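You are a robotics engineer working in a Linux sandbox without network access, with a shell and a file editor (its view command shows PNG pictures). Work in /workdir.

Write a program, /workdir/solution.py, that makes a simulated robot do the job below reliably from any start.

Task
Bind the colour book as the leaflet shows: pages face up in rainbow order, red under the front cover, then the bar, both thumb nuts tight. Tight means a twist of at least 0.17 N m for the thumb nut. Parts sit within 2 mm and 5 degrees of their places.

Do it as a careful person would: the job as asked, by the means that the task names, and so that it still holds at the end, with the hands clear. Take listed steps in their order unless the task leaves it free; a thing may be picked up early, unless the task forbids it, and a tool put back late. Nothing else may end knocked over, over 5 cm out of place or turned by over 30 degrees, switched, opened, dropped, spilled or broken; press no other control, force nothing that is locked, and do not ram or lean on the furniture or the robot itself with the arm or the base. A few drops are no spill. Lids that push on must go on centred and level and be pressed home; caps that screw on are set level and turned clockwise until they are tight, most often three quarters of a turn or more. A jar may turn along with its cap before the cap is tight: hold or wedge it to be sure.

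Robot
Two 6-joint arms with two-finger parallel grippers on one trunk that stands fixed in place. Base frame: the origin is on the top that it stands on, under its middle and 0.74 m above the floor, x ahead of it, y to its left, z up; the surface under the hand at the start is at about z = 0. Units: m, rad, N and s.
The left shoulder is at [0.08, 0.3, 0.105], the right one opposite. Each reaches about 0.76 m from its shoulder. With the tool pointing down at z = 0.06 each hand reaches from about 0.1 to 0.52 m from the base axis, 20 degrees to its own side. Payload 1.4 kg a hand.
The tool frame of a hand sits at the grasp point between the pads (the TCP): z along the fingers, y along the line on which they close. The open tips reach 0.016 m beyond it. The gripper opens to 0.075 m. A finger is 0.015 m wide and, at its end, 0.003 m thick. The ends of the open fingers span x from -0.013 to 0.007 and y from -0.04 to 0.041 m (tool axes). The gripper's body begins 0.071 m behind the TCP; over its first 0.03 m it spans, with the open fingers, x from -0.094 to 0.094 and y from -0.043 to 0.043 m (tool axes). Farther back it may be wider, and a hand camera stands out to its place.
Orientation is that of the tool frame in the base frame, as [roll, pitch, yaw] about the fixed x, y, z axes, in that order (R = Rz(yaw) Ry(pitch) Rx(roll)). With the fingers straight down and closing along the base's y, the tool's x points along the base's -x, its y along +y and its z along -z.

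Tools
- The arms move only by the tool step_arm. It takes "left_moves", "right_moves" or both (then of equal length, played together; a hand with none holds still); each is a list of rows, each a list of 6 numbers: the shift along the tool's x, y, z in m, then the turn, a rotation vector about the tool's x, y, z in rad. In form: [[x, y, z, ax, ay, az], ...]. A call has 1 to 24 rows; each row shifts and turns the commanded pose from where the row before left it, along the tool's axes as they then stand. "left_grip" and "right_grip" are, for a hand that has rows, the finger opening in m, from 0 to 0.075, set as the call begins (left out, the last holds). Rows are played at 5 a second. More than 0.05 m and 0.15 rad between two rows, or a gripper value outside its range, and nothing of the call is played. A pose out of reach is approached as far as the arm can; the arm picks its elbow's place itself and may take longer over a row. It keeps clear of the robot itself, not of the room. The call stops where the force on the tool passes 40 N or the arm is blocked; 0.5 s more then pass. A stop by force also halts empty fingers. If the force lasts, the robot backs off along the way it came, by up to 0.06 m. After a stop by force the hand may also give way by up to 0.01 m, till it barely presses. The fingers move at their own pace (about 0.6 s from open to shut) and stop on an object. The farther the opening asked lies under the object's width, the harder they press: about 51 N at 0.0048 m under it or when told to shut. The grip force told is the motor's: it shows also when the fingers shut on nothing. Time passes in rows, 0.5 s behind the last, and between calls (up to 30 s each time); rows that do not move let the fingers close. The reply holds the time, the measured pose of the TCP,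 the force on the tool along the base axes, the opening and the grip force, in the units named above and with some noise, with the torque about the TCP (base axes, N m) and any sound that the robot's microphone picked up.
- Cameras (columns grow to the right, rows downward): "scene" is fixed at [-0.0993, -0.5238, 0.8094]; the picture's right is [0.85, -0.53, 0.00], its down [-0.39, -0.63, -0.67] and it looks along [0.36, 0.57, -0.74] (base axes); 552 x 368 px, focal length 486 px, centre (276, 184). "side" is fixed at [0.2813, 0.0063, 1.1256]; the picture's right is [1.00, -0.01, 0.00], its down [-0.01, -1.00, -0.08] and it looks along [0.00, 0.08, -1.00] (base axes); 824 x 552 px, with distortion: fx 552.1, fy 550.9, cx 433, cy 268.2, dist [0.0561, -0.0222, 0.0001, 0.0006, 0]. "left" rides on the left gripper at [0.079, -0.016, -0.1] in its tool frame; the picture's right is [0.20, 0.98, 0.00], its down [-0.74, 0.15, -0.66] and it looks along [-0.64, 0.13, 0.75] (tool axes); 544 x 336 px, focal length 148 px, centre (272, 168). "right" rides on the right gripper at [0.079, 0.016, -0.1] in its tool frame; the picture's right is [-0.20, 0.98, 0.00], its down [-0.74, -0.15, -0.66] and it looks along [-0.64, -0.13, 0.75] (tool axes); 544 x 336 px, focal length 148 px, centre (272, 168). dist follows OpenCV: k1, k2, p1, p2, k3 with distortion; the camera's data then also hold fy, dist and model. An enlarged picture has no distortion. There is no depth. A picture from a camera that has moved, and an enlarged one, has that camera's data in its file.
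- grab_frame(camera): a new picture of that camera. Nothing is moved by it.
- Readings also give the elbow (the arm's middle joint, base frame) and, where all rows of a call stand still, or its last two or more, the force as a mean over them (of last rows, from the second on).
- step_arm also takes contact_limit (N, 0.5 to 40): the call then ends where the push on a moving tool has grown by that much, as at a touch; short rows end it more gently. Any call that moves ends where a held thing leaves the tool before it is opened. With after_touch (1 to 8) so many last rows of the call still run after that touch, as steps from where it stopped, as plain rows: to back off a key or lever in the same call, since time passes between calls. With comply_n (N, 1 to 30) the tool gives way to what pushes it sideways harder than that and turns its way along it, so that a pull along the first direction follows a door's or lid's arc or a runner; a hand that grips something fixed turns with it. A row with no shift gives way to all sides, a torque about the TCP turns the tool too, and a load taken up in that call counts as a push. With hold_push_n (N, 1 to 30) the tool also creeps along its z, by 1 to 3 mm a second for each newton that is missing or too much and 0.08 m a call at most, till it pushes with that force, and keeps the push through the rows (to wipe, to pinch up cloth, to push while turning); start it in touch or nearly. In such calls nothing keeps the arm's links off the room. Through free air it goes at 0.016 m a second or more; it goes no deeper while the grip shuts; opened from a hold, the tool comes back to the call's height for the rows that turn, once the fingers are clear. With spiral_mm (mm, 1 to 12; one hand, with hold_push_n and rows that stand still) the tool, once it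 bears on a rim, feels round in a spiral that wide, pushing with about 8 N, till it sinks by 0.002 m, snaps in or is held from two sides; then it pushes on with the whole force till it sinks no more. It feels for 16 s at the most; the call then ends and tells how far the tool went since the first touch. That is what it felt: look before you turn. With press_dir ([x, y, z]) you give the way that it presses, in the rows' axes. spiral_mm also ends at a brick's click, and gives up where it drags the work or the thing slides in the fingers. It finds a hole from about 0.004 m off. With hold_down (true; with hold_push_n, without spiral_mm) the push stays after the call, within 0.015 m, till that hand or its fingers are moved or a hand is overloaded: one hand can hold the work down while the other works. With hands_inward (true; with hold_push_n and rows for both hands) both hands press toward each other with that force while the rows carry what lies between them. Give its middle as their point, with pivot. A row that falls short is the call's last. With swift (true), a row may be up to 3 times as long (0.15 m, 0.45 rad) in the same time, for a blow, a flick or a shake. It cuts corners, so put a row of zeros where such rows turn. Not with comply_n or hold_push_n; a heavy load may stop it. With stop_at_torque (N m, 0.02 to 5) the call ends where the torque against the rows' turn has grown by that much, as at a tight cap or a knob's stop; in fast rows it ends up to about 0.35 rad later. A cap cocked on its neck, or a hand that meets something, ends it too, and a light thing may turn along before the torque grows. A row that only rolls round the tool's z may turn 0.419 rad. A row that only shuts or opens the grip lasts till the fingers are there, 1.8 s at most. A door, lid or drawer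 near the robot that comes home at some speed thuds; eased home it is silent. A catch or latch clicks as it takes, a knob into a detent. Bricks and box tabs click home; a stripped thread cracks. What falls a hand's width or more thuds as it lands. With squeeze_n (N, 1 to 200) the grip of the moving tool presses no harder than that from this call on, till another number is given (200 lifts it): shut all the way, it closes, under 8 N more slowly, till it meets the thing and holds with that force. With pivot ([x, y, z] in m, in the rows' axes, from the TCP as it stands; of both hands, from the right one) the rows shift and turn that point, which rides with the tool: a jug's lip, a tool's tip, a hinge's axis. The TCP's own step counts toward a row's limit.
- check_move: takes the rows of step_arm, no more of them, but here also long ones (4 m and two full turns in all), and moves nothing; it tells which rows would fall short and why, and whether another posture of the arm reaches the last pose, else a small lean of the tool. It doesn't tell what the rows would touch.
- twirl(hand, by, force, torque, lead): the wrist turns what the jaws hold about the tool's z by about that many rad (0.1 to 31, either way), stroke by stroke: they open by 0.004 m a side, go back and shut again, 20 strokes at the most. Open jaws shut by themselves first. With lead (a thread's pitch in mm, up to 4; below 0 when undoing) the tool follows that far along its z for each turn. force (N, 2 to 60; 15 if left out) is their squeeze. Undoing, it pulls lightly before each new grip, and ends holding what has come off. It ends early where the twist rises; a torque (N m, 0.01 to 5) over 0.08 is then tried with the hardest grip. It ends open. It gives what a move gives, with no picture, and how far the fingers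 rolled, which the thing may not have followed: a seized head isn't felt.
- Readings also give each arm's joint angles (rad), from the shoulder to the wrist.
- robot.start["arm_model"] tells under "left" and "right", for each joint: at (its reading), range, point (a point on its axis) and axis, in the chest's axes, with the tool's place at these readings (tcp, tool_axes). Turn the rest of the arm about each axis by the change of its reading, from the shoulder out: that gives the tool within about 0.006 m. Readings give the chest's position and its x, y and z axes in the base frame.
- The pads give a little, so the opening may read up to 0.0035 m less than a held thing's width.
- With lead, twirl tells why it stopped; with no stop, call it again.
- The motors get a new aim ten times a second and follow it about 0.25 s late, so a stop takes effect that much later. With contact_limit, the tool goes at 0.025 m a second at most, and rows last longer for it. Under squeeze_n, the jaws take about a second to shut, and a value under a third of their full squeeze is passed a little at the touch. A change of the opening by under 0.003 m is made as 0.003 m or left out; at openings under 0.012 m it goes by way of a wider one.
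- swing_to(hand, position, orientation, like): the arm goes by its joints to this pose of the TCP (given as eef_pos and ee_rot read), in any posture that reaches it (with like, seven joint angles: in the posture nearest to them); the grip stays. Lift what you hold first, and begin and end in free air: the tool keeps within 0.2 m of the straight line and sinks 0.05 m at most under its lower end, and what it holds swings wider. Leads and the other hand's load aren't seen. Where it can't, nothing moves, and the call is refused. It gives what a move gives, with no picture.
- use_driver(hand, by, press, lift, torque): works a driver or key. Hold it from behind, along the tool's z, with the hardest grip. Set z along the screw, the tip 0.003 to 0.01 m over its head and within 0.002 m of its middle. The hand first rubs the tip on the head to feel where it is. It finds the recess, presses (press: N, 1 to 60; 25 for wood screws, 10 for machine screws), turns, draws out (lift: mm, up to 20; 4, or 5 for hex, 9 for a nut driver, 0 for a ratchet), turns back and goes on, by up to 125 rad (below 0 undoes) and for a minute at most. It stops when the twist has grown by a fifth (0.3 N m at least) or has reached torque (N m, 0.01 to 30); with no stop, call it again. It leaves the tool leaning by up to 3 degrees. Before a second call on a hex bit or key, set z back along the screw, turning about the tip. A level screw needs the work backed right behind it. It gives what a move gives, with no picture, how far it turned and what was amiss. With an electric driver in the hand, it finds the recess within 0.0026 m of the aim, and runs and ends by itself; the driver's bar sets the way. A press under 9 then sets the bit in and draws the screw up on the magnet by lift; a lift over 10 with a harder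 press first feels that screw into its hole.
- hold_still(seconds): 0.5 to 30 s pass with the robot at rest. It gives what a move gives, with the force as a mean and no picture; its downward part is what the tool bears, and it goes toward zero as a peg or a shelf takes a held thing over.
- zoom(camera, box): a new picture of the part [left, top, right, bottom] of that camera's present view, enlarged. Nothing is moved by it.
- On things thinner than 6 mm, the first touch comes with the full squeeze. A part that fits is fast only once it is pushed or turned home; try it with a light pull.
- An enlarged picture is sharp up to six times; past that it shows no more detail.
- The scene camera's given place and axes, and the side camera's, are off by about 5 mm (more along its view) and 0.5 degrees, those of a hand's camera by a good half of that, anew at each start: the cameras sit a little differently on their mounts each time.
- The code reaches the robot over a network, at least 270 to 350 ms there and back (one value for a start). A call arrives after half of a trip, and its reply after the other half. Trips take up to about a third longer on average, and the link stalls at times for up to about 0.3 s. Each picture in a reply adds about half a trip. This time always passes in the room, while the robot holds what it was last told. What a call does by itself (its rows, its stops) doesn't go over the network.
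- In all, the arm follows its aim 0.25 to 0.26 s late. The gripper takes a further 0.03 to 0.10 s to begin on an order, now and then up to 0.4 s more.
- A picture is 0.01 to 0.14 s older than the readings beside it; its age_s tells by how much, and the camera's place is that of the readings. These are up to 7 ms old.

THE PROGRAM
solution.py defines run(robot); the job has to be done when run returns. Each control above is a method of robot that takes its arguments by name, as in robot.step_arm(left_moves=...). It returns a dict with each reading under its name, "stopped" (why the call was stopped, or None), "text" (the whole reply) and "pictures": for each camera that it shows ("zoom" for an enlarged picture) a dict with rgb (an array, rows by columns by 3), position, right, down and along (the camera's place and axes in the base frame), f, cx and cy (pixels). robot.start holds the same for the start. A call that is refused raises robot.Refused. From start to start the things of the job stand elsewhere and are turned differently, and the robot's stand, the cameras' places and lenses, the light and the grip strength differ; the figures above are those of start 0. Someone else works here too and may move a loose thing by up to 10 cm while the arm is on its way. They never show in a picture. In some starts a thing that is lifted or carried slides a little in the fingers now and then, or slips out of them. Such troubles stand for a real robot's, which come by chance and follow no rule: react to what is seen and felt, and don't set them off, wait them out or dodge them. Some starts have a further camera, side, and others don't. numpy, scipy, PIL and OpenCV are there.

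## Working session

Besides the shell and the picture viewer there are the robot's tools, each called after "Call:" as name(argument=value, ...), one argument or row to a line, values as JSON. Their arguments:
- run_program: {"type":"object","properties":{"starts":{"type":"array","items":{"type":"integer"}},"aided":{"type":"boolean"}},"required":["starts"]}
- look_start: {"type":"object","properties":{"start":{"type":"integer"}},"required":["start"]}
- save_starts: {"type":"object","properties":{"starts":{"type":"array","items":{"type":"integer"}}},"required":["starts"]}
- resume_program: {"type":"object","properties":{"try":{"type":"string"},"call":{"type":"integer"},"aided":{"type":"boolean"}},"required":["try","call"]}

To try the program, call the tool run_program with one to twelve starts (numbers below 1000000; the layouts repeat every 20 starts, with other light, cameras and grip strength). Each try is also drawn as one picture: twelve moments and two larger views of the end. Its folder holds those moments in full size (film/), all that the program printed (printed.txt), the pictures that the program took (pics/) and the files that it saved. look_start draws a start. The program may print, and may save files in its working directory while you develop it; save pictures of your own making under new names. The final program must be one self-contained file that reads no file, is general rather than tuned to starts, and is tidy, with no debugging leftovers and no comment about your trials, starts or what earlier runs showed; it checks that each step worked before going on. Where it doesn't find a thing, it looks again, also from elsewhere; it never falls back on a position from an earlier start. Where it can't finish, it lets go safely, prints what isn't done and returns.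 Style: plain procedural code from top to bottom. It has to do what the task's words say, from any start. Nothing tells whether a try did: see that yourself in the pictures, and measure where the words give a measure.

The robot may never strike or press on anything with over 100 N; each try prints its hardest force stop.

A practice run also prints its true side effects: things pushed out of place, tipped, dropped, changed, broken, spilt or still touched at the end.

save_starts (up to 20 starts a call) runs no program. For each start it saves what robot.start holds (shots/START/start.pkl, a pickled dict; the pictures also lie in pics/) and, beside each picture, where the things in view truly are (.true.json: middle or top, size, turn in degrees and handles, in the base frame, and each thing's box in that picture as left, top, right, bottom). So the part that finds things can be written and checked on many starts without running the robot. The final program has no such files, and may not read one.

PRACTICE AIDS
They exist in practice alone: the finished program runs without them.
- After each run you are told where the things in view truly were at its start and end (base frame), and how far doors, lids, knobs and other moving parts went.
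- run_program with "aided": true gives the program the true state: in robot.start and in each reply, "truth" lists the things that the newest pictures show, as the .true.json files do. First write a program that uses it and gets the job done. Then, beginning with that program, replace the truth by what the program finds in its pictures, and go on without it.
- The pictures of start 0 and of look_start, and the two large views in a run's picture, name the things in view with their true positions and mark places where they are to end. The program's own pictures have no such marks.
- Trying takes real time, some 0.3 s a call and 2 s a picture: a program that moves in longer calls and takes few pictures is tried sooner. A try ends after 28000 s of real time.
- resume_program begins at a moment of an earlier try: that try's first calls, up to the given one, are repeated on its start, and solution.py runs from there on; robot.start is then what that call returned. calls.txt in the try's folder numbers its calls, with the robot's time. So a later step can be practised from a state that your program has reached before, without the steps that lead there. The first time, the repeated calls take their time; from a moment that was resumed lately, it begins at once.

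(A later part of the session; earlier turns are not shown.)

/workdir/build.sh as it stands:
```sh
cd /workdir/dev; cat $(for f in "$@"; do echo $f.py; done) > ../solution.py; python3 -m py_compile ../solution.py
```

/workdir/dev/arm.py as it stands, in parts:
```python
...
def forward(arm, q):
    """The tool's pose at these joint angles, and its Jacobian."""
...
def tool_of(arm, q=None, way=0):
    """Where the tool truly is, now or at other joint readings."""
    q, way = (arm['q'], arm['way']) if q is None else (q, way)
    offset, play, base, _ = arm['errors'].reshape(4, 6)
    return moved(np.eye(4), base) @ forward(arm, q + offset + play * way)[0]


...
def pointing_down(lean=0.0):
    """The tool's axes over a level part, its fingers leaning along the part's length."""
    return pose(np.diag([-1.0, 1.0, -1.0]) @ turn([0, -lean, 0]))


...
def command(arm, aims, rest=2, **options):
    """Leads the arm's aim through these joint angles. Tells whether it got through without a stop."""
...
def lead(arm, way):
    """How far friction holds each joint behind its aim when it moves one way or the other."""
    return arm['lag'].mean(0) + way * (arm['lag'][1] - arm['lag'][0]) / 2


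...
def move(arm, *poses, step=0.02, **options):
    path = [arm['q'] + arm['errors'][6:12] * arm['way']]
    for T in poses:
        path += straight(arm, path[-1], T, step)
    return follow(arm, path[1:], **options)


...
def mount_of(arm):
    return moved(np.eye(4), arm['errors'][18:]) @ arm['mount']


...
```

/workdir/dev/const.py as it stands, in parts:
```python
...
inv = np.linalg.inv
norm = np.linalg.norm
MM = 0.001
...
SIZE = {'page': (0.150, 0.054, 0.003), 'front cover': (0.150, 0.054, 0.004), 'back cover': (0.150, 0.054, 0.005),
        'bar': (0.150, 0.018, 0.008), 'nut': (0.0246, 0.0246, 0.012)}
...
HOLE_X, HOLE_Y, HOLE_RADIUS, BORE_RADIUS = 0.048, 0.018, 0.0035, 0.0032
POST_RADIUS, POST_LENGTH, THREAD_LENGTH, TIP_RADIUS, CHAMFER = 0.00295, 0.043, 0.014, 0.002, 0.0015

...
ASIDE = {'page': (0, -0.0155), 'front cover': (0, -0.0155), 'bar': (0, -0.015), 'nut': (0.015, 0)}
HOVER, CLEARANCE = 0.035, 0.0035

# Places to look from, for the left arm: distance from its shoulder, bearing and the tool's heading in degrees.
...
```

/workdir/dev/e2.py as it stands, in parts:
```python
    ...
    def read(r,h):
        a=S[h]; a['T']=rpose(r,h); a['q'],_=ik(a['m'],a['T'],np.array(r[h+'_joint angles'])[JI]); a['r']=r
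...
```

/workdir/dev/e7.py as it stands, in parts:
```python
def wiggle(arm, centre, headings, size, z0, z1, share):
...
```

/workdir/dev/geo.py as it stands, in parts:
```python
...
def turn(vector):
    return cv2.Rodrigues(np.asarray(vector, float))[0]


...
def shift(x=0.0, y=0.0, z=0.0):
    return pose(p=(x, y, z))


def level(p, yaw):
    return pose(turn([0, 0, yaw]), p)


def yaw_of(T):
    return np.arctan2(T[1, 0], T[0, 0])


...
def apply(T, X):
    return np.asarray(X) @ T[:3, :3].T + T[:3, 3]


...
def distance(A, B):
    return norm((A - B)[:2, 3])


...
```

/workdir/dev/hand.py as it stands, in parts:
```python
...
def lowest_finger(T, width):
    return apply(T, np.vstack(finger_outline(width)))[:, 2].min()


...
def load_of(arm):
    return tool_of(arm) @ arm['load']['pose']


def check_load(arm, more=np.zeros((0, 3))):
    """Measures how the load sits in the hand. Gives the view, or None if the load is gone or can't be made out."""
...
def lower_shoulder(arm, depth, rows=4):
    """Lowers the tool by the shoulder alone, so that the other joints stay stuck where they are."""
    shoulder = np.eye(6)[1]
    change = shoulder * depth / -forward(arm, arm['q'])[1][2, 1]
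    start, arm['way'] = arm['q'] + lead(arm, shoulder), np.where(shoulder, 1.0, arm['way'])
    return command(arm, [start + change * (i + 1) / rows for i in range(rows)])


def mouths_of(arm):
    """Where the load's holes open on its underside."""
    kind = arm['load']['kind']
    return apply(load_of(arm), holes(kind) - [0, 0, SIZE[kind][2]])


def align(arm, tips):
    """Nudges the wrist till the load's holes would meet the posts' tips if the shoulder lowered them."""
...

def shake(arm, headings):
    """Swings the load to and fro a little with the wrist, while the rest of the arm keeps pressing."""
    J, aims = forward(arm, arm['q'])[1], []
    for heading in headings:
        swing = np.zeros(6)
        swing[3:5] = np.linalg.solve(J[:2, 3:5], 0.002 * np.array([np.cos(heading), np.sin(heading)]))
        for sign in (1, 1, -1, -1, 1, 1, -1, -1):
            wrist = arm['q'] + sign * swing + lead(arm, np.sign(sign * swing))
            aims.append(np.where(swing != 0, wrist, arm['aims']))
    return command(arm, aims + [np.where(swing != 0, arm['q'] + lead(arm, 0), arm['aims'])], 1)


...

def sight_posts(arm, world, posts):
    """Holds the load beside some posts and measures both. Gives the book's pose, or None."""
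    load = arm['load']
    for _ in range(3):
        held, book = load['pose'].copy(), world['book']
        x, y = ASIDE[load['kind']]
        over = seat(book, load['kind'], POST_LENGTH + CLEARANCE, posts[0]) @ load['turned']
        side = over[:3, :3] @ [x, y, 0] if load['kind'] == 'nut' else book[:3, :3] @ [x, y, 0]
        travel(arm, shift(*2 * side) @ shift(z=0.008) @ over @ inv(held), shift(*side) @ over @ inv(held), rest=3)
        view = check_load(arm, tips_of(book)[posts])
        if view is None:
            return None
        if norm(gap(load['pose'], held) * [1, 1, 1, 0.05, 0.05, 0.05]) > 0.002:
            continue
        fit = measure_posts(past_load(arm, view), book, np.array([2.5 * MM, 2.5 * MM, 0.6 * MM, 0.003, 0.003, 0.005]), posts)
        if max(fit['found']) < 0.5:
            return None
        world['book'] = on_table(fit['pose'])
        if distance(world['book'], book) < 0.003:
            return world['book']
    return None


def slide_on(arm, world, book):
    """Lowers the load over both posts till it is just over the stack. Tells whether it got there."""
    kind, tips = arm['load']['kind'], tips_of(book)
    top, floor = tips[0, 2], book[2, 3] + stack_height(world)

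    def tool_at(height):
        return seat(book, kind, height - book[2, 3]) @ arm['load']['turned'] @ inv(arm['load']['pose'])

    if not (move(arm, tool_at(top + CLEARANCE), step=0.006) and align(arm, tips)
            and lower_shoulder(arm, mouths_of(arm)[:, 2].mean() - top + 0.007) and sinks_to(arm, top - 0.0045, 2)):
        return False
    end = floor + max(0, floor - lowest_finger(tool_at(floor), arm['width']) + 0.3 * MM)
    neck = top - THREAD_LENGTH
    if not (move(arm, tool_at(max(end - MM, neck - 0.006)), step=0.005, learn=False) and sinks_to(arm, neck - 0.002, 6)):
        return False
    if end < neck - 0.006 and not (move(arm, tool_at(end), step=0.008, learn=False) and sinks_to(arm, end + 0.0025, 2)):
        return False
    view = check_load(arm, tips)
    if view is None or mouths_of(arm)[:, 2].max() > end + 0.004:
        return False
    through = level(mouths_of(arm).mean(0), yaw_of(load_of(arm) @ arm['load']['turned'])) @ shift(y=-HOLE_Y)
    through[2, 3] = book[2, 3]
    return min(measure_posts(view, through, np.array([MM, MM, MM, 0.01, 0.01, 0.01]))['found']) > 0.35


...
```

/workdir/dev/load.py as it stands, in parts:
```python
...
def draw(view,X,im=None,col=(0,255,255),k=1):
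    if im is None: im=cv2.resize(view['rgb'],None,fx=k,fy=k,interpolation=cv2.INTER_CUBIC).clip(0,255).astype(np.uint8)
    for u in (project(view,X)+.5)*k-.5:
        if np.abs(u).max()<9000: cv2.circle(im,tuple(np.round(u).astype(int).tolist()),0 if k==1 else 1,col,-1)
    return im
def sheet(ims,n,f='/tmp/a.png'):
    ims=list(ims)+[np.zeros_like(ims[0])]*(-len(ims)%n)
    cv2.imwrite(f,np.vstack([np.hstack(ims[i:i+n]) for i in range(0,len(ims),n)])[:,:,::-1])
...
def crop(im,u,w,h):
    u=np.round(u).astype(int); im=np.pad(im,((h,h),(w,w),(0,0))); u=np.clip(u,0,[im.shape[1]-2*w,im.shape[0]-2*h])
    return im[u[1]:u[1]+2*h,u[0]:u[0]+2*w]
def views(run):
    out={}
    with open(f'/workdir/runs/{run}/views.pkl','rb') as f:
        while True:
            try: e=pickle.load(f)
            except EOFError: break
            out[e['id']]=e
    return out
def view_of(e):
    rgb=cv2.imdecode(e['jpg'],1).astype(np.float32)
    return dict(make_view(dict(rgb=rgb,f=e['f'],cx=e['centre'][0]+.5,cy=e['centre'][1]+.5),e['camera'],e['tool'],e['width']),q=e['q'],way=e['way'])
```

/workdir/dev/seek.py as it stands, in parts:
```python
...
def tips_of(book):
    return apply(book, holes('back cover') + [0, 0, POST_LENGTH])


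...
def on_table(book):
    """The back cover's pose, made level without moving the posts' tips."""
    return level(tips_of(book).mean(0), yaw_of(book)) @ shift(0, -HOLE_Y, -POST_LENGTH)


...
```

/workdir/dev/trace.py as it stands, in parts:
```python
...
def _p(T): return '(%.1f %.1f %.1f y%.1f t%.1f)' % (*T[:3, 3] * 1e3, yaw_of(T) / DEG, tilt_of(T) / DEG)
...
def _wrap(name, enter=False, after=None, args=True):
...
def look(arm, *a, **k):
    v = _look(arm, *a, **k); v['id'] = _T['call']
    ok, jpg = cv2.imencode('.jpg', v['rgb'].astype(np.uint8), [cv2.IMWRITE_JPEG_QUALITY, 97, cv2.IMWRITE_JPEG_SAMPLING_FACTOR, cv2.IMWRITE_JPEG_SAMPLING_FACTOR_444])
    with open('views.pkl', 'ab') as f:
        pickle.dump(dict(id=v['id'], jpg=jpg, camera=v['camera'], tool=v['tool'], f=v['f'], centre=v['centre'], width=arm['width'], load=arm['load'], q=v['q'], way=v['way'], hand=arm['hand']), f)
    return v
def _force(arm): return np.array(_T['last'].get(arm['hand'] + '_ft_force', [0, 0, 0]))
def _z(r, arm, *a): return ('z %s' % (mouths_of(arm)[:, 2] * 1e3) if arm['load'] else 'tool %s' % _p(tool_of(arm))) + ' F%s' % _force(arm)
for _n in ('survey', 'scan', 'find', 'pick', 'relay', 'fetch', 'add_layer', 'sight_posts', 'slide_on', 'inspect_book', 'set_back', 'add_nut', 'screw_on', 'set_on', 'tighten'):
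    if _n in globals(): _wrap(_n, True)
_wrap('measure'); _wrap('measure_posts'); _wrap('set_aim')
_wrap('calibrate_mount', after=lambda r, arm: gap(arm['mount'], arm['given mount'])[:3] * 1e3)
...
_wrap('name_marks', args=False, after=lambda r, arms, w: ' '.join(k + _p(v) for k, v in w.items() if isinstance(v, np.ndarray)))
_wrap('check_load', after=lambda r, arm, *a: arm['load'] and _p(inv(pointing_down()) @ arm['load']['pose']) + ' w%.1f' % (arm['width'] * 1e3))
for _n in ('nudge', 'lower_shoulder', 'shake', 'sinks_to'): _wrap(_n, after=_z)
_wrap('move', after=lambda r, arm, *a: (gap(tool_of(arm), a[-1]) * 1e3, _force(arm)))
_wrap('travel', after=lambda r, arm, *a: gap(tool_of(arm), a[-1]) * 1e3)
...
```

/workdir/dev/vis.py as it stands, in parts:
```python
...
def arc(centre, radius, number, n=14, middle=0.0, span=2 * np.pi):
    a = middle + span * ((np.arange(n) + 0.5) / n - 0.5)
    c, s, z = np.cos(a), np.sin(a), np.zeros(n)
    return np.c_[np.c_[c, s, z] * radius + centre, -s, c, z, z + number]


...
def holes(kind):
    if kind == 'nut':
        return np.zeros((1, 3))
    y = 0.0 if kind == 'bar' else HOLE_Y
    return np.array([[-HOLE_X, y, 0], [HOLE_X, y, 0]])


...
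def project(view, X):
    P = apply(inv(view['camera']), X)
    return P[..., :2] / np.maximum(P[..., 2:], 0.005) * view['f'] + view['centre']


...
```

View /tmp/a.png

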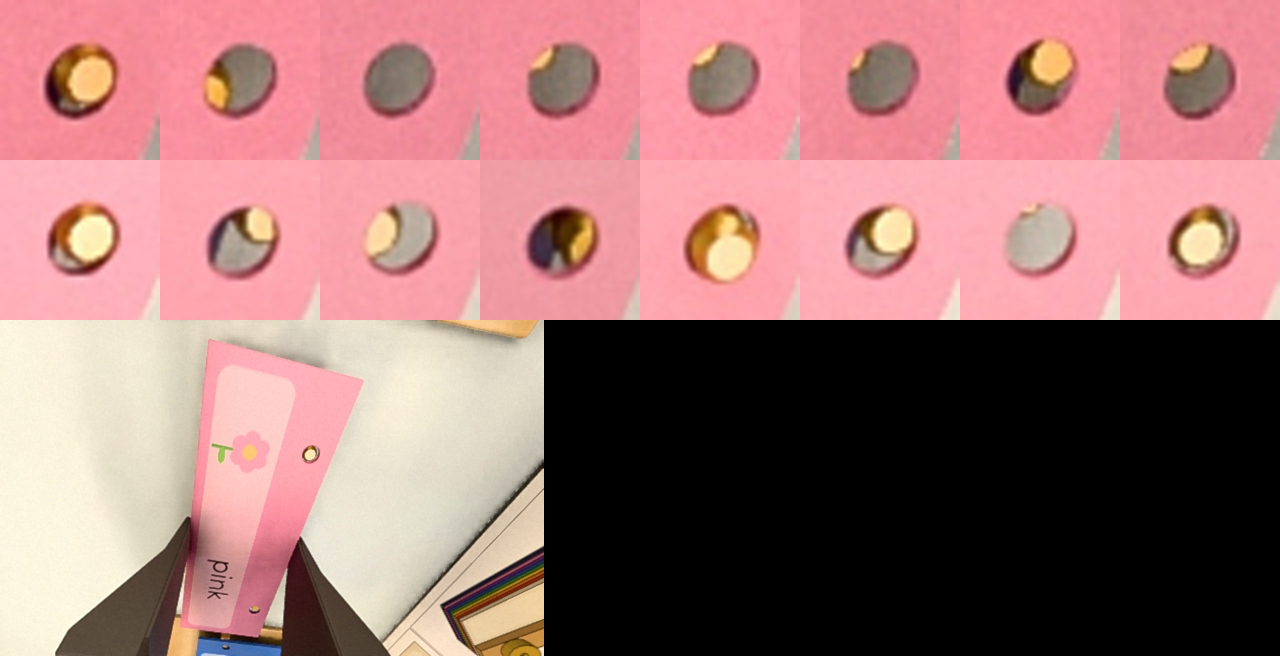

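```bash
cd /workdir && python3 - <<'E'
import re
s=open('dev/hand.py').read()
a=s.index('def shake('); b=s.index('def sight_posts(')
s=s[:a]+'''def wiggle(arm, depth):
    """Swings the load to and fro with the wrist while the shoulder lowers it by some depth."""
    middle, J, along, aims = arm['q'], forward(arm, arm['q'])[1], yaw_of(load_of(arm)), []
    for x, y in WIGGLE:
        swing = np.zeros(6)
        swing[3:5] = np.linalg.solve(J[:2, 3:5], turn([0, 0, along])[:2, :2] @ [x, y])
        aims += [middle + sign * swing + lead(arm, np.sign(sign * swing)) for sign in (1, 1, -1, -1)]
    aims.append(middle + lead(arm, np.sign(swing)))
    for i, aim in enumerate(aims):
        aim[1] += arm['lag'][1, 1] + depth * min(1, (i + 1) / 14) / -J[2, 1]
    arm['way'] = np.where(swing != 0, np.sign(swing), np.where(np.arange(6) == 1, 1.0, arm['way']))
    return command(arm, aims)


'''+s[b:]
a=s.index('    if not (move(arm, tool_at(top + CLEARANCE)'); b=s.index('    view = check_load(arm, tips)\n    if view is None or')
s=s[:a]+'''    if not (move(arm, tool_at(top + CLEARANCE), step=0.006) and align(arm, tips)):
        return False
    peep(arm, tips)
    lower_shoulder(arm, mouths_of(arm)[:, 2].mean() - top + 0.005)
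    peep(arm, tips)
    if mouths_of(arm)[:, 2].max() > top - 0.002:
        return False
    for attempt in range(6):
        if attempt and attempt % 2 == 0:
            move(arm, tool_at(top - 0.006), step=0.004, learn=False)
        if not wiggle(arm, mouths_of(arm)[:, 2].mean() - top + THREAD_LENGTH + 0.004) or not check_load(arm):
            return False
        if mouths_of(arm)[:, 2].max() < top - THREAD_LENGTH - 0.002:
            break
    else:
        return False
    book = level(mouths_of(arm).mean(0), yaw_of(load_of(arm) @ arm['load']['turned'])) @ shift(y=-HOLE_Y)
    book[2, 3] = top - POST_LENGTH
    end = floor + max(0, floor - lowest_finger(tool_at(floor), arm['width']) + 0.3 * MM)
    move(arm, tool_at(end), step=0.005, learn=False)
'''+s[b:]
s=s.replace('''def sight_posts(''','''def peep(arm, tips):
    k = norm(tips - (tool_of(arm) @ mount_of(arm))[:3, 3], axis=1).argmin()
    view = look(arm, mouths_of(arm)[[k]])
    return view, tips[k], (mouths_of(arm) - tips)[k]


def sight_posts(''',1)
s=s.replace('''        world['book'] = on_table(fit['pose'])
        if distance(world['book'], book) < 0.003:
            return world['book']''','''        world['book'] = on_table(fit['pose'])
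        if distance(world['book'], book) < 0.003:
            return shift(z=tips_of(fit['pose'])[posts, 2].mean() - tips_of(book)[0, 2]) @ world['book']''')
s=s.replace("np.array([2.5 * MM, 2.5 * MM, 0.6 * MM, 0.003, 0.003, 0.005])","np.array([2.5 * MM, 2.5 * MM, 0.8 * MM, 0.003, 0.003, 0.005])")
open('dev/hand.py','w').write(s)
s=open('dev/seek.py').read()
s=s.replace('''    """The back cover's pose, made level without moving the posts' tips."""
    return level(tips_of(book).mean(0), yaw_of(book)) @ shift(0, -HOLE_Y, -POST_LENGTH)''','''    """The back cover's pose, laid flat on the table under the posts' tips."""
    return level([*tips_of(book).mean(0)[:2], SIZE['back cover'][2]], yaw_of(book)) @ shift(y=-HOLE_Y)''')
open('dev/seek.py','w').write(s)
s=open('dev/const.py').read()
s=s.replace("0.00295, 0.043, 0.014, 0.002, 0.0015","0.00295, 0.043, 0.011, 0.002, 0.0015")
s=s.replace("HOVER, CLEARANCE = 0.035, 0.0035","HOVER, CLEARANCE = 0.035, 0.003\nWIGGLE = MM * np.array([[0, 6], [0, 6], [4.5, 0], [4, 4], [-4, 4]])")
open('dev/const.py','w').write(s)
s=open('dev/trace.py').read()
s=s.replace("('nudge', 'lower_shoulder', 'shake', 'sinks_to')","('nudge', 'lower_shoulder', 'wiggle')")
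s=s.replace("_wrap('measure'); ","_wrap('measure'); _wrap('peep'); ")
s=s.replace("""_p(inv(pointing_down()) @ arm['load']['pose']) + ' w%.1f' % (arm['width'] * 1e3))""","""_p(inv(pointing_down()) @ arm['load']['pose']) + ' w%.1f ' % (arm['width'] * 1e3) + _z(r, arm))""")
s=s.replace("_wrap('move', after","_wrap('move', after").replace("_wrap('check_load'","def _z(r, arm, *a): return ('z %s' % (mouths_of(arm)[:, 2] * 1e3) if arm['load'] else 'tool %s' % _p(tool_of(arm))) + ' F%s' % _force(arm)\n_wrap('check_load'") if False else s
s=s.replace("return str(x * 1e3)","return str(x * 1e3)")
open('dev/trace.py','w').write(s)
E
sed -n '/^def slide_on/,/^def add_layer/p' dev/hand.py; sh build.sh const geo vis det arm seek hand trace
```

```text
def slide_on(arm, world, book):
    """Lowers the load over both posts till it is just over the stack. Tells whether it got there."""
    kind, tips = arm['load']['kind'], tips_of(book)
    top, floor = tips[0, 2], book[2, 3] + stack_height(world)

    def tool_at(height):
        return seat(book, kind, height - book[2, 3]) @ arm['load']['turned'] @ inv(arm['load']['pose'])

    if not (move(arm, tool_at(top + CLEARANCE), step=0.006) and align(arm, tips)):
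        return False
    peep(arm, tips)
    lower_shoulder(arm, mouths_of(arm)[:, 2].mean() - top + 0.005)
    peep(arm, tips)
    if mouths_of(arm)[:, 2].max() > top - 0.002:
        return False
    for attempt in range(6):
        if attempt and attempt % 2 == 0:
            move(arm, tool_at(top - 0.006), step=0.004, learn=False)
        if not wiggle(arm, mouths_of(arm)[:, 2].mean() - top + THREAD_LENGTH + 0.004) or not check_load(arm):
            return False
        if mouths_of(arm)[:, 2].max() < top - THREAD_LENGTH - 0.002:
            break
    else:
        return False
    book = level(mouths_of(arm).mean(0), yaw_of(load_of(arm) @ arm['load']['turned'])) @ shift(y=-HOLE_Y)
    book[2, 3] = top - POST_LENGTH
    end = floor + max(0, floor - lowest_finger(tool_at(floor), arm['width']) + 0.3 * MM)
    move(arm, tool_at(end), step=0.005, learn=False)
    view = check_load(arm, tips)
    if view is None or mouths_of(arm)[:, 2].max() > end + 0.004:
        return False
    through = level(mouths_of(arm).mean(0), yaw_of(load_of(arm) @ arm['load']['turned'])) @ shift(y=-HOLE_Y)
    through[2, 3] = book[2, 3]
    return min(measure_posts(view, through, np.array([MM, MM, MM, 0.01, 0.01, 0.01]))['found']) > 0.35


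def add_layer(arms, world, name):
```

Call:
run_program(
  starts=[0,3,8,11],
)

```text
start 0: the program ran to its end; ended at 389 s after 238 calls; force stops 0; side effects: cb pink is still touched; picture: runs/014_start0/film.png
truly, at the start (base frame, m): back cover middle [0.335, 0.102, 0.024], turned -90.0 degrees; pink page middle [0.381, 0.325, 0.016], turned 2.0 degrees; purple page middle [0.39, -0.311, 0.016], turned 0.0 degrees; blue page middle [0.39, -0.059, 0.016], turned 0.0 degrees; green page middle [0.376, 0.493, 0.016], turned 2.0 degrees; yellow page middle [0.383, 0.241, 0.016], turned 2.0 degrees; orange page middle [0.39, -0.227, 0.016], turned 0.0 degrees; red page middle [0.378, 0.409, 0.016], turned 2.0 degrees; front cover middle [0.39, -0.143, 0.016], turned 0.0 degrees; binding bar middle [0.256, 0.313, 0.01], turned -88.0 degrees; thumb nut middle [0.249, -0.084, 0.012], turned 60.0 degrees; thumb nut middle [0.265, -0.145, 0.012], turned 180.0 degrees; left page board middle [0.34, 0.366, 0.007], turned -88.0 degrees; right page board middle [0.35, -0.185, 0.007], turned -90.0 degrees; colour book leaflet middle [0.599, 0.067, 0.133], turned -88.0 degrees; washing basket middle [0.608, 0.48, 0.03], turned -90.0 degrees
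truly, at the end (base frame, m): back cover middle [0.328, 0.103, 0.024], turned -90.0 degrees; pink page middle [0.298, 0.411, 0.108], turned 25.0 degrees; purple page middle [0.39, -0.311, 0.016], turned 0.0 degrees; blue page middle [0.39, -0.059, 0.016], turned 0.0 degrees; green page middle [0.376, 0.493, 0.016], turned 2.0 degrees; yellow page middle [0.383, 0.241, 0.016], turned 2.0 degrees; orange page middle [0.39, -0.227, 0.016], turned 0.0 degrees; red page middle [0.378, 0.409, 0.016], turned 2.0 degrees; front cover middle [0.39, -0.143, 0.016], turned 0.0 degrees; binding bar middle [0.256, 0.313, 0.01], turned -88.0 degrees; thumb nut middle [0.249, -0.084, 0.012], turned 60.0 degrees; thumb nut middle [0.265, -0.145, 0.012], turned 180.0 degrees; left page board middle [0.34, 0.366, 0.007], turned -88.0 degrees; right page board middle [0.35, -0.185, 0.007], turned -90.0 degrees; blue t-shirt middle [0.611, 0.489, 0.036], its own corners (two of the hem, then the upper outer ends) [[0.532, 0.485, 0.005], [0.604, 0.493, 0.005], [0.66, 0.391, 0.005], [0.556, 0.566, 0.005]], the middle of its top edge [0.695, 0.467, 0.009], 21% lying open; washing basket middle [0.608, 0.48, 0.03], turned -90.0 degrees
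Not done: pink page

start 3: the program ran to its end; ended at 358 s after 235 calls; force stops 0; side effects: cb pink is still touched; picture: runs/014_start3/film.png
truly, at the start (base frame, m): back cover middle [0.337, 0.001, 0.024], turned -90.0 degrees; pink page middle [0.354, 0.223, 0.016], turned 1.0 degrees; purple page middle [0.39, -0.411, 0.016], turned 0.0 degrees; blue page middle [0.39, -0.159, 0.016], turned 0.0 degrees; green page middle [0.349, 0.391, 0.016], turned 1.0 degrees; yellow page middle [0.356, 0.139, 0.016], turned 1.0 degrees; orange page middle [0.39, -0.327, 0.016], turned 0.0 degrees; red page middle [0.351, 0.307, 0.016], turned 1.0 degrees; front cover middle [0.39, -0.243, 0.016], turned 0.0 degrees; binding bar middle [0.229, 0.212, 0.01], turned -89.0 degrees; thumb nut middle [0.265, -0.175, 0.012], turned 180.0 degrees; thumb nut middle [0.265, -0.245, 0.012], turned 180.0 degrees; right page board middle [0.35, -0.285, 0.007], turned -90.0 degrees; left page board middle [0.313, 0.264, 0.007], turned -89.0 degrees; blue t-shirt middle [0.611, 0.389, 0.036], its own corners (two of the hem, then the upper outer ends) [[0.532, 0.385, 0.005], [0.604, 0.393, 0.005], [0.66, 0.291, 0.005], [0.556, 0.466, 0.005]], the middle of its top edge [0.695, 0.367, 0.009], 21% lying open; washing basket middle [0.608, 0.38, 0.03], turned -90.0 degrees
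truly, at the end (base frame, m): back cover middle [0.33, 0.007, 0.024], turned -90.0 degrees; pink page middle [0.296, 0.412, 0.106], turned 26.0 degrees; purple page middle [0.39, -0.411, 0.016], turned 0.0 degrees; blue page middle [0.39, -0.159, 0.016], turned 0.0 degrees; green page middle [0.349, 0.391, 0.016], turned 1.0 degrees; yellow page middle [0.356, 0.139, 0.016], turned 1.0 degrees; orange page middle [0.39, -0.327, 0.016], turned 0.0 degrees; red page middle [0.351, 0.307, 0.016], turned 1.0 degrees; front cover middle [0.39, -0.243, 0.016], turned 0.0 degrees; binding bar middle [0.229, 0.212, 0.01], turned -89.0 degrees; thumb nut middle [0.265, -0.175, 0.012], turned 180.0 degrees; thumb nut middle [0.265, -0.245, 0.012], turned 180.0 degrees; right page board middle [0.35, -0.285, 0.007], turned -90.0 degrees; left page board middle [0.313, 0.264, 0.007], turned -89.0 degrees; blue t-shirt middle [0.611, 0.389, 0.036], its own corners (two of the hem, then the upper outer ends) [[0.532, 0.385, 0.005], [0.604, 0.393, 0.005], [0.66, 0.291, 0.005], [0.556, 0.466, 0.005]], the middle of its top edge [0.695, 0.367, 0.009], 21% lying open; washing basket middle [0.608, 0.38, 0.03], turned -90.0 degrees
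Not done: pink page

start 8: the program ran to its end; ended at 374 s after 237 calls; force stops 0; side effects: cb pink is still touched; picture: runs/014_start8/film.png
truly, at the start (base frame, m): back cover middle [0.348, 0.075, 0.024], turned -92.0 degrees; pink page middle [0.396, 0.322, 0.016], turned -1.0 degrees; purple page middle [0.39, -0.316, 0.016], turned 0.0 degrees; blue page middle [0.391, -0.064, 0.016], turned 0.0 degrees; green page middle [0.398, 0.49, 0.016], turned -1.0 degrees; yellow page middle [0.395, 0.238, 0.016], turned -1.0 degrees; orange page middle [0.39, -0.232, 0.016], turned 0.0 degrees; red page middle [0.397, 0.406, 0.016], turned -1.0 degrees; front cover middle [0.391, -0.148, 0.016], turned 0.0 degrees; binding bar middle [0.27, 0.315, 0.01], turned -91.0 degrees; thumb nut middle [0.266, -0.079, 0.012], turned 180.0 degrees; thumb nut middle [0.259, -0.138, 0.012], turned -16.0 degrees; left page board middle [0.356, 0.364, 0.007], turned -91.0 degrees; right page board middle [0.35, -0.189, 0.007], turned -90.0 degrees; colour book leaflet middle [0.601, 0.081, 0.133], turned -91.0 degrees; washing basket middle [0.608, 0.48, 0.03], turned -90.0 degrees
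truly, at the end (base frame, m): back cover middle [0.353, 0.074, 0.024], turned -90.0 degrees; pink page middle [0.296, 0.409, 0.105], turned 25.0 degrees; purple page middle [0.39, -0.316, 0.016], turned 0.0 degrees; blue page middle [0.391, -0.064, 0.016], turned 0.0 degrees; green page middle [0.398, 0.49, 0.016], turned -1.0 degrees; yellow page middle [0.395, 0.238, 0.016], turned -1.0 degrees; orange page middle [0.39, -0.232, 0.016], turned 0.0 degrees; red page middle [0.397, 0.406, 0.016], turned -1.0 degrees; front cover middle [0.391, -0.148, 0.016], turned 0.0 degrees; binding bar middle [0.27, 0.315, 0.01], turned -91.0 degrees; thumb nut middle [0.266, -0.079, 0.012], turned 180.0 degrees; thumb nut middle [0.259, -0.138, 0.012], turned -16.0 degrees; left page board middle [0.356, 0.364, 0.007], turned -91.0 degrees; right page board middle [0.35, -0.189, 0.007], turned -90.0 degrees; blue t-shirt middle [0.611, 0.489, 0.036], its own corners (two of the hem, then the upper outer ends) [[0.532, 0.485, 0.005], [0.604, 0.493, 0.005], [0.66, 0.391, 0.005], [0.556, 0.566, 0.005]], the middle of its top edge [0.695, 0.467, 0.009], 21% lying open; washing basket middle [0.608, 0.48, 0.03], turned -90.0 degrees
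Not done: pink page

start 11: the program ran to its end; ended at 600 s after 337 calls; force stops 0; side effects: cb pink is still touched; picture: runs/014_start11/film.png
truly, at the start (base frame, m): back cover middle [0.294, 0.207, 0.024], turned -91.0 degrees; pink page middle [0.339, 0.426, 0.016], turned 1.0 degrees; purple page middle [0.34, -0.211, 0.016], turned 0.0 degrees; blue page middle [0.34, 0.041, 0.016], turned 0.0 degrees; green page middle [0.336, 0.594, 0.016], turned 1.0 degrees; yellow page middle [0.34, 0.342, 0.016], turned 1.0 degrees; orange page middle [0.34, -0.127, 0.016], turned 0.0 degrees; red page middle [0.338, 0.51, 0.016], turned 1.0 degrees; front cover middle [0.34, -0.043, 0.016], turned 0.0 degrees; binding bar middle [0.214, 0.416, 0.01], turned -89.0 degrees; thumb nut middle [0.215, 0.025, 0.012], turned 180.0 degrees; thumb nut middle [0.232, -0.055, 0.012], turned 94.0 degrees; colour book leaflet middle [0.57, 0.199, 0.133], turned -91.0 degrees; left page board middle [0.298, 0.467, 0.007], turned -89.0 degrees; right page board middle [0.3, -0.085, 0.007], turned -90.0 degrees; washing basket middle [0.558, 0.58, 0.03], turned -90.0 degrees
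truly, at the end (base frame, m): back cover middle [0.299, 0.219, 0.024], turned -91.0 degrees; pink page middle [0.295, 0.41, 0.106], turned 25.0 degrees; purple page middle [0.34, -0.211, 0.016], turned 0.0 degrees; blue page middle [0.34, 0.041, 0.016], turned 0.0 degrees; green page middle [0.336, 0.594, 0.016], turned 1.0 degrees; yellow page middle [0.34, 0.342, 0.016], turned 1.0 degrees; orange page middle [0.34, -0.127, 0.016], turned 0.0 degrees; red page middle [0.338, 0.51, 0.016], turned 1.0 degrees; front cover middle [0.34, -0.043, 0.016], turned 0.0 degrees; binding bar middle [0.214, 0.416, 0.01], turned -89.0 degrees; thumb nut middle [0.215, 0.025, 0.012], turned 180.0 degrees; thumb nut middle [0.232, -0.055, 0.012], turned 94.0 degrees; left page board middle [0.298, 0.467, 0.007], turned -89.0 degrees; washing basket middle [0.558, 0.58, 0.03], turned -90.0 degrees; blue t-shirt middle [0.561, 0.589, 0.036], its own corners (two of the hem, then the upper outer ends) [[0.482, 0.585, 0.005], [0.554, 0.593, 0.005], [0.61, 0.491, 0.005], [0.506, 0.666, 0.005]], the middle of its top edge [0.645, 0.567, 0.009], 21% lying open; colour book leaflet middle [0.57, 0.199, 0.133], turned -91.0 degrees
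Not done: pink page
```

```bash
cd /workdir; for s in 3 11; do sed -n '/> slide_on/,$p' runs/014_start$s/trace.txt | grep -E "slide_on|peep|lower_sh|wiggle|check_load" | sed -n '1,24p' | cut -c1-170; echo; done
```

```text
 106   132   > slide_on L  (330.2 -2.7 5.4 y-91.3 t0.0)
 109   137      peep L  = [v109 [349.3  44.9  48.4] [ 0.2 -0.8  5.2]] 
 110   139      lower_shoulder L 0.0104 = True z [48.8 48.7] F[-5.7  5.3  2.1]
 111   139      peep L  = [v111 [349.3  44.9  48.4] [-0.4 -1.4  0.9]] 
 111   139   < slide_on  = False 
 114   144      check_load L  = v114 (0.2 -0.7 -10.5 y-0.0 t0.4) w53.0 z [49.4 50.4] F[0 0 0]
 114   144   > slide_on L  (329.9 -2.5 5.6 y-91.3 t0.0)
 121   159      peep L  = [v121 [349.   45.1  48.6] [-0.3 -0.7  5.5]] 
 122   161      lower_shoulder L 0.0104 = True z [49.2 48.3] F[-4.2  6.6  1.4]
 123   161      peep L  = [v123 [349.   45.1  48.6] [ 0.2 -0.2  0.9]] 
 123   161   < slide_on  = False 
 126   166      check_load L  = v126 (0.2 -0.7 -10.6 y-0.0 t0.4) w53.0 z [50.1 50.5] F[0 0 0]
 126   166   > slide_on L  (329.9 -2.4 5.7 y-91.3 t0.0)
 133   180      peep L  = [v133 [348.9  45.2  48.7] [ 0.5 -0.8  4.8]] 
 134   183      lower_shoulder L 0.0100 = True z [48.4 48.1] F[-6.8  7.5  0.4]
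 135   183      peep L  = [v135 [348.9  45.2  48.7] [-0.6 -1.  -0.1]] 
 135   183   < slide_on  = False 
 138   188      check_load L  = v138 (0.3 -0.7 -10.7 y-0.1 t0.6) w53.0 z [51.8 52.1] F[0 0 0]
 138   188   > slide_on L  (329.2 -3.1 5.4 y-91.3 t0.0)
 142   195      peep L  = [v142 [348.3  44.5  48.4] [ 0.3 -1.1  5.2]] 
 143   197      lower_shoulder L 0.0103 = True z [48.5 48.3] F[-2.4  2.9  2.3]
 144   197      peep L  = [v144 [348.3  44.5  48.4] [ 0.7 -1.5  0.6]] 
 144   197   < slide_on  = False 
 147   202      check_load L  = v147 (0.2 -0.7 -10.6 y-0.0 t0.7) w53.0 z [49.4 49.5] F[0 0 0]

 114   138   > slide_on L  (295.7 206.7 5.2 y-91.4 t0.0)
 117   142      peep L  = [v117 [314.8 254.3  48.2] [ 0.3 -0.7  2.2]] 
 118   145      lower_shoulder L 0.0073 = True z [42.1 40.7] F[-3.1  2.1 -0.6]
 119   145      peep L  = [v119 [314.8 254.3  48.2] [-1.4 -0.4 -6.3]] 
 120   151      wiggle L 0.0078 = True z [38.3 36.2] F[-4.3  2.5  3.6]
 121   151      check_load L = v121 (0.3 -0.0 -10.2 y-0.4 t1.8) w53.0 z [37.1 37.1] F[0 0 0]
 122   157      wiggle L 0.0040 = True z [37.5 37.2] F[-6.2  3.8  4.6]
 123   157      check_load L = v123 (0.3 -0.0 -10.1 y-0.4 t2.0) w53.0 z [37.1 36.9] F[0 0 0]
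 125   165      wiggle L 0.0095 = True z [37.9 36.2] F[-4.   3.6  5.3]
 126   165      check_load L = v126 (0.3 -0.1 -10.2 y-0.3 t3.2) w53.0 z [37. 37.] F[0 0 0]
 127   171      wiggle L 0.0038 = True z [37.4 37.4] F[-4.2  1.6  4.5]
 128   171      check_load L = v128 (0.3 -0.0 -10.2 y-0.3 t3.5) w53.0 z [37. 37.] F[0 0 0]
 130   178      wiggle L 0.0074 = True z [33.4 32.3] F[-1.8  1.8  1.8]
 131   178      check_load L = v131 (0.3 -0.0 -10.2 y-0.3 t3.3) w53.0 z [33.6 31.8] F[0 0 0]
 133   181      check_load L  = v133 (0.4 0.0 -10.4 y-0.3 t3.4) w53.0 z [7.3 7.2] F[0 0 0]
 133   181   < slide_on  = False 
 136   186      check_load L  = v136 (0.3 -0.1 -10.3 y-0.3 t3.4) w53.0 z [50.3 49.5] F[0 0 0]
 139   191      check_load L  = v139 (0.3 -0.0 -10.2 y-0.3 t3.3) w53.0 z [51.5 51.1] F[0 0 0]
 139   191   > slide_on L  (298.7 204.6 5.2 y-91.4 t0.0)
 144   201      peep L  = [v144 [317.9 252.1  48.2] [ 0.5 -0.4  3.4]] 
 145   203      lower_shoulder L 0.0081 = True z [44.5 42.5] F[-2.1  2.7  0.8]
 146   203      peep L  = [v146 [317.9 252.1  48.2] [-1.1  0.6 -3.5]] 
 147   209      wiggle L 0.0102 = True z [38.9 35.7] F[-3.6  2.   3.8]
 148   209      check_load L = v148 (0.3 -0.0 -10.4 y-0.3 t5.3) w53.0 z [37.  36.8] F[0 0 0]
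```

```bash
cd /workdir && grep -A2 -E "check_load L  = v[0-9]+ .* z \[ ?[5-9]\.[0-9] " runs/014_start11/trace.txt | grep -E "measure_posts|slide_on" | cut -c1-200 | head -6; for s in 0 3 8 11; do echo start $s; grep -E "lower_shoulder L 0.0(0[5-9]|1)|wiggle" runs/014_start$s/trace.txt | sed -E 's/.*(lower|wiggle).*z (\[[^]]*\]).*/\1\2/; s/lower/L/; s/wiggle/w/' | tr '\n' ' '; echo; done
cat > /tmp/v.py <<'E'
exec(open('/workdir/dev/load.py').read())
import re,sys
ims=[]
for run in ('014_start0','014_start3','014_start8','014_start11'):
    V=views(run); L=open(f'/workdir/runs/{run}/trace.txt').read().split('\n')
    P=[l for l in L if ' peep ' in l]
    for l in P[:10]:
        i=int(l.split()[0]); tip=np.array([float(x) for x in re.findall(r'\[([-\d. ]+)\]',l)[0].split()])/1e3
        e=V[i]; v=view_of(e); T=v['tool']@e['load']['pose']
        H=apply(T,holes('page')); k=np.argmin(norm(H-v['camera'][:3,3],axis=1))
        im=v['rgb'].astype(np.uint8).copy()
        draw(v,arc(tip,TIP_RADIUS,0,16)[:,:3],im,(0,0,255)); draw(v,apply(T,arc(holes('page')[k],HOLE_RADIUS,0,20)[:,:3]),im,(0,160,0))
        ims.append(cv2.resize(crop(im,project(v,H[k]),42,42),None,fx=1.5,fy=1.5,interpolation=cv2.INTER_NEAREST))
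sheet(ims,10)
E
python3 /tmp/v.py
```

```text
 133   181      measure_posts v133 (291.2 209.3 5.2 y-91.2 t0.0) [ 1.  1.  1. 10. 10. 10.] = posts[(291.4 209.1 5.4 y-91.3 t0.1) [0.99, 0.0] n[38, 0]] 
 133   181   < slide_on  = False 
 152   218      measure_posts v152 (295.3 207.0 5.2 y-91.1 t0.0) [ 1.  1.  1. 10. 10. 10.] = posts[(295.4 206.9 5.5 y-91.2 t0.2) [0.97, 0.0] n[38, 0]] 
 152   218   < slide_on  = False 
 169   253      measure_posts v169 (298.9 206.7 4.9 y-90.4 t0.0) [ 1.  1.  1. 10. 10. 10.] = posts[(299.1 206.5 5.3 y-90.4 t0.1) [0.97, 0.0] n[38, 0]] 
 169   253   < slide_on  = False 
start 0
L[48.2 47.5] L[48.4 47.8] L[43.6 42.7] w[34.  30.8] L[43.  41.8] w[32.4 28.8] L[49.  48.4] L[47.7 47.9] L[42.6 41.3] w[34.4 31.2] L[48.7 48.3] L[48.2 46.7] L[44.3 42.9] w[35.3 31.6] w[35.2 30.2] L[48.2 48.1] L[48.2 48.4] 
start 3
L[48.8 48.7] L[49.2 48.3] L[48.4 48.1] L[48.5 48.3] L[49.1 48.2] L[49.3 48.2] L[48.8 47.9] L[43.9 42.1] w[34.2 30.2] L[48.5 47.8] L[42.8 40.6] w[35.9 31. ] w[34.5 28.6] L[48.8 47.5] L[46.9 45.8] 
start 8
L[48.7 47.8] L[49.7 49.2] L[49.1 48.5] L[48.9 48.6] L[49.3 49. ] L[41.1 38.9] w[39.8 36.4] w[38.3 38.3] w[33.2 31.4] L[49.4 48.8] L[49.5 48.7] L[49.4 48.4] L[49.1 48.8] L[48.7 48.2] L[43.  40.8] w[42.3 38.8] w[32.7 31.7] 
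start 11
L[42.1 40.7] w[38.3 36.2] w[37.5 37.2] w[37.9 36.2] w[37.4 37.4] w[33.4 32.3] L[44.5 42.5] w[38.9 35.7] w[32.  31.3] L[43.5 41.8] w[38.9 35.9] w[35.4 35. ] w[33.6 32.1] L[43.6 42.2] w[35.3 31.5] w[35.4 30.7] w[32.9 31.8] L[43.7 41.1] w[39.8 35.1] w[38.1 36.7] w[37.  32.9] w[37.6 31.5] w[33.5 32.1] L[43.  41.7] w[37.9 32.7] w[37.7 30.7] w[34.4 32.7] L[44.7 43. ] w[39.8 35.3] w[34.1 32.6] L[43.9 42.1] w[40.1 35.3] w[38.9 36.6] w[37.3 34. ] w[37.4 32. ] w[34.1 32.2] L[42.5 40.2] w[40.7 34.9] w[33.4 31.2] L[49.4 46.8] L[42.7 40.6] w[41.4 34.2] w[33.6 31. ] L[44.  42.5] w[37.7 31.4] w[37.8 28.9] w[33.5 30.5] 
```

View /tmp/a.png

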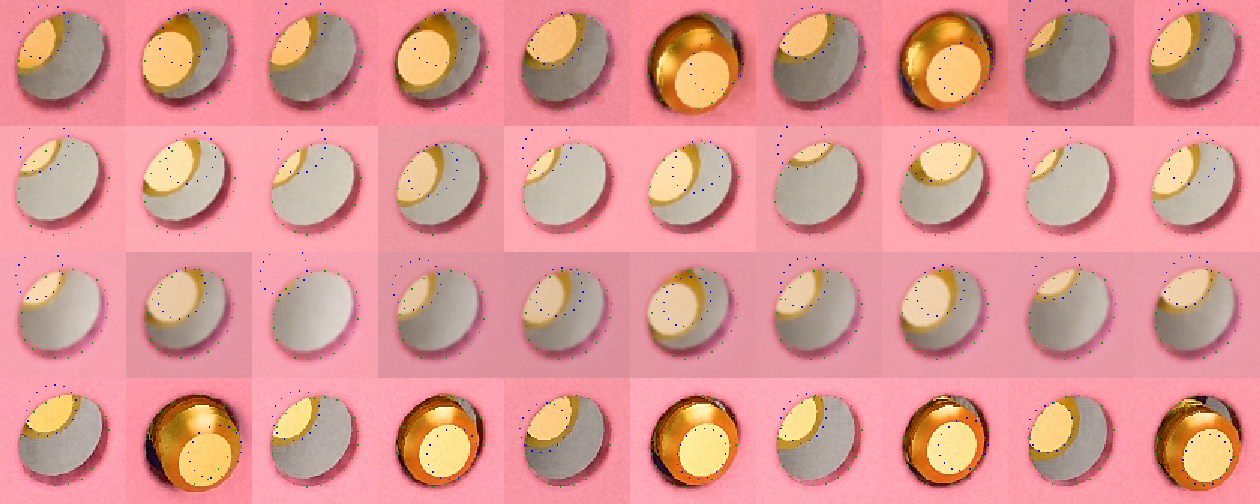

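```bash
cd /workdir && for r in 005_start3 006_start3 007_start3 008_start3 009_start3 010_start0; do echo "== $r: $(wc -l < runs/$r/printed.txt) lines; $(tail -c 2500 runs/$r/solution.py | grep -E '^def ' | tr '\n' ' ')"; done; sed -n 1,45p dev/e4.py | cut -c1-170; head -c 1500 runs/010_start0/printed.txt
```

```text
== 005_start3: 88 lines; def rpose(r,h): return T_(Rot.from_euler('xyz',r[h+'_ee_rot']).as_matrix(),r[h+'_eef_pos']) def down(yaw,p,tilt=0): def rows_between(Ta,Tb,n): def run(robot): 
== 006_start3: 0 lines; 
== 007_start3: 24 lines; 
== 008_start3: 5 lines; 
== 009_start3: 8 lines; def note_sighting(arm, view, fit, mark): def run(robot): 
== 010_start0: 53 lines; def note_sighting(arm, view, fit, mark): def run(robot): 


import pickle
np.set_printoptions(precision=2, suppress=True, linewidth=200)
LOG = []
def keep(tag, view, **k):
    LOG.append(dict(tag=tag, view={a: (b.astype(np.uint8) if a == 'rgb' else b) for a, b in view.items() if a not in ('image', 'fields', 'clear')}, **k))
    pickle.dump(LOG, open('log.pkl', 'wb'))
def corners_of(kind, T):
    l, w, h = SIZE[kind]
    return apply(T, [[x * l / 2, y * w / 2, 0] for x in (-1, 1) for y in (-1, 1)])
def good(fit):
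    return len(fit['sides']) == 4 and fit['sides'][0] > 0.6 and np.mean(fit['sides']) > 0.75

RUN_UP = 0.02
def misfit(arm, held, book):
    """How far the holes would miss the tips if the shoulder lowered them now; and how the joints change that."""
    tool = tool_of(arm)
    J = forward(arm, arm['q'])[1]
    centres, tips = apply(tool @ held, holes('page') - [0, 0, 0.003]), apply(book, holes('page') + [0, 0, POST_LENGTH])
    Js = [(carried(tool[:3, 3], c) @ J)[:3] for c in centres]
    drop = np.mean((tips - centres)[:, 2]) / np.mean([K[2, 1] for K in Js])
    Js2 = [K[:2] - np.outer(K[:2, 1], np.mean([L[2] for L in Js], 0)) / np.mean([L[2, 1] for L in Js]) for K in Js]
    return np.array([(t - c - K[:, 1] * drop)[:2] for t, c, K in zip(tips, centres, Js)]), np.vstack(Js2), drop
def run(robot):
    th = {t['name']: t for t in robot.start['truth']}
    arm = make_arm(robot, 'left')
    arm['errors'] = ERROR_MEAN.copy()
    swing(arm, level([0.36, 0.3, 0.11], 0) @ pointing_down(0.2))
    calibrate_mount(arm)
    names = ['yellow page', 'pink page', 'red page', 'green page', 'back cover']
    arm['marks'] = [level([*th[n]['centre'][:2], 0.004 if n == 'back cover' else 0.017], th[n]['yaw'] * DEG) for n in names]
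    def see(k, spread):
        view = look(arm, corners_of('page', arm['marks'][k]), 14)
        fit = measure(view, names[k], arm['marks'][k], spread, False)
        if good(fit):
            note_sighting(arm, view, fit, k); calibrate(arm, 5)
        return view, fit
    for k, dyaw, z, lean in ((1, 0, .06, .17), (2, -0.9, .08, .1), (3, 0, .06, .17), (1, 0.6, .08, .1), (0, -1, .07, 0), (4, 0.8, .09, 0), (4, 0, .08, .17)):
        r = move(arm, arm['marks'][k] @ level([0, 0, z], dyaw) @ pointing_down(lean))
        if r: print(r); continue
        see(k, [.006, .006, .004, .03, .03, .05])
        view = look(arm)
        for j in range(5):
            if j != k and abs(arm['marks'][j][1, 3] - arm['marks'][k][1, 3]) < 0.18:
first [  0.7   2.1 -12.9  -0.7   1.    2.1]
first [ 0.5  7.2 -5.5  2.2  1.9  2. ]
waited [ 0.6  8.2 -9.8  2.2 -0.4 -4.4]
waited [ 2.1  6.6 -3.2 -7.6  1.1 -0.3]
worked [-2.2  7.4 -9.7  1.8 -2.2 -7.1]
worked [ -1.9   4.9 -14.3   0.4  -1.2  -5.7]
clock: 115.2
left_eef_pos: [0.3353, 0.0788, 0.0756]
left_ee_rot: [-3.138, 0.171, 1.59]
left_ft_force: [3.2, -1.2, 0.9]
left_ft_torque: [0.02, -0.01, 0.0]
left_width: 0.075
left_gripper_force: 0.1
left_joint angles: [0.709, 0.328, 0.0, 1.62, 1.082, 1.442, -0.836]
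left_elbow: [0.14, 0.232, 0.355]
right_eef_pos: [0.3986, -0.2918, 0.1217]
right_ee_rot: [3.121, -0.014, 3.135]
right_ft_force: [0.7, 0.2, -0.4]
right_ft_torque: [-0.02, 0.01, -0.04]
right_width: 0.075
right_gripper_force: 0.1
right_joint angles: [0.012, 0.449, 0.0, 1.29, 1.417, 1.55, 0.019]
right_elbow: [0.194, -0.298, 0.3429]
chest position: [-0.0001, 0.0002, 0.1051]
chest axes: [[1.0, 0.0, 0.0], [0.0, 1.0, 0.0], [0.0, 0.0, 1.0]] 115.2
swung [ 0.7 -1.   1.6  5.   1.7  0. ]
swung [ 1.8  4.9 -0.3 -0.5  1.8  1.3]
fast [-1.6  2.6 -8.4  2.8 -0.1  0.8]
fast [-2.6  7.1 -7.4  7.   0.8 -3.3]
fast [-2.6  4.6 -5.4 -1.7 -0.4 -2.3]
fast [-3.3  1.8 -9.4  4.1 -2.2 -4.8]
clock: 167.2
left_eef_pos: [0.3339, 0.0806, 0.0753]
left_ee_rot: [-3.133, 0.168, 1.593]
left_ft_force: [-0.4, 0.7, -0.1]
left_mean force: [-1.19, 0.9, -0.82]
left_ft_torque: [0.05, 0.0, 0.03]
left_width: 0.075
left_gripper_force: 0.1
left_joint angles: [0.707, 0.326, 0.0, 1.623, 1.086, 1.442, -0.836]
left_elbow: [0.1401, 0.232
```

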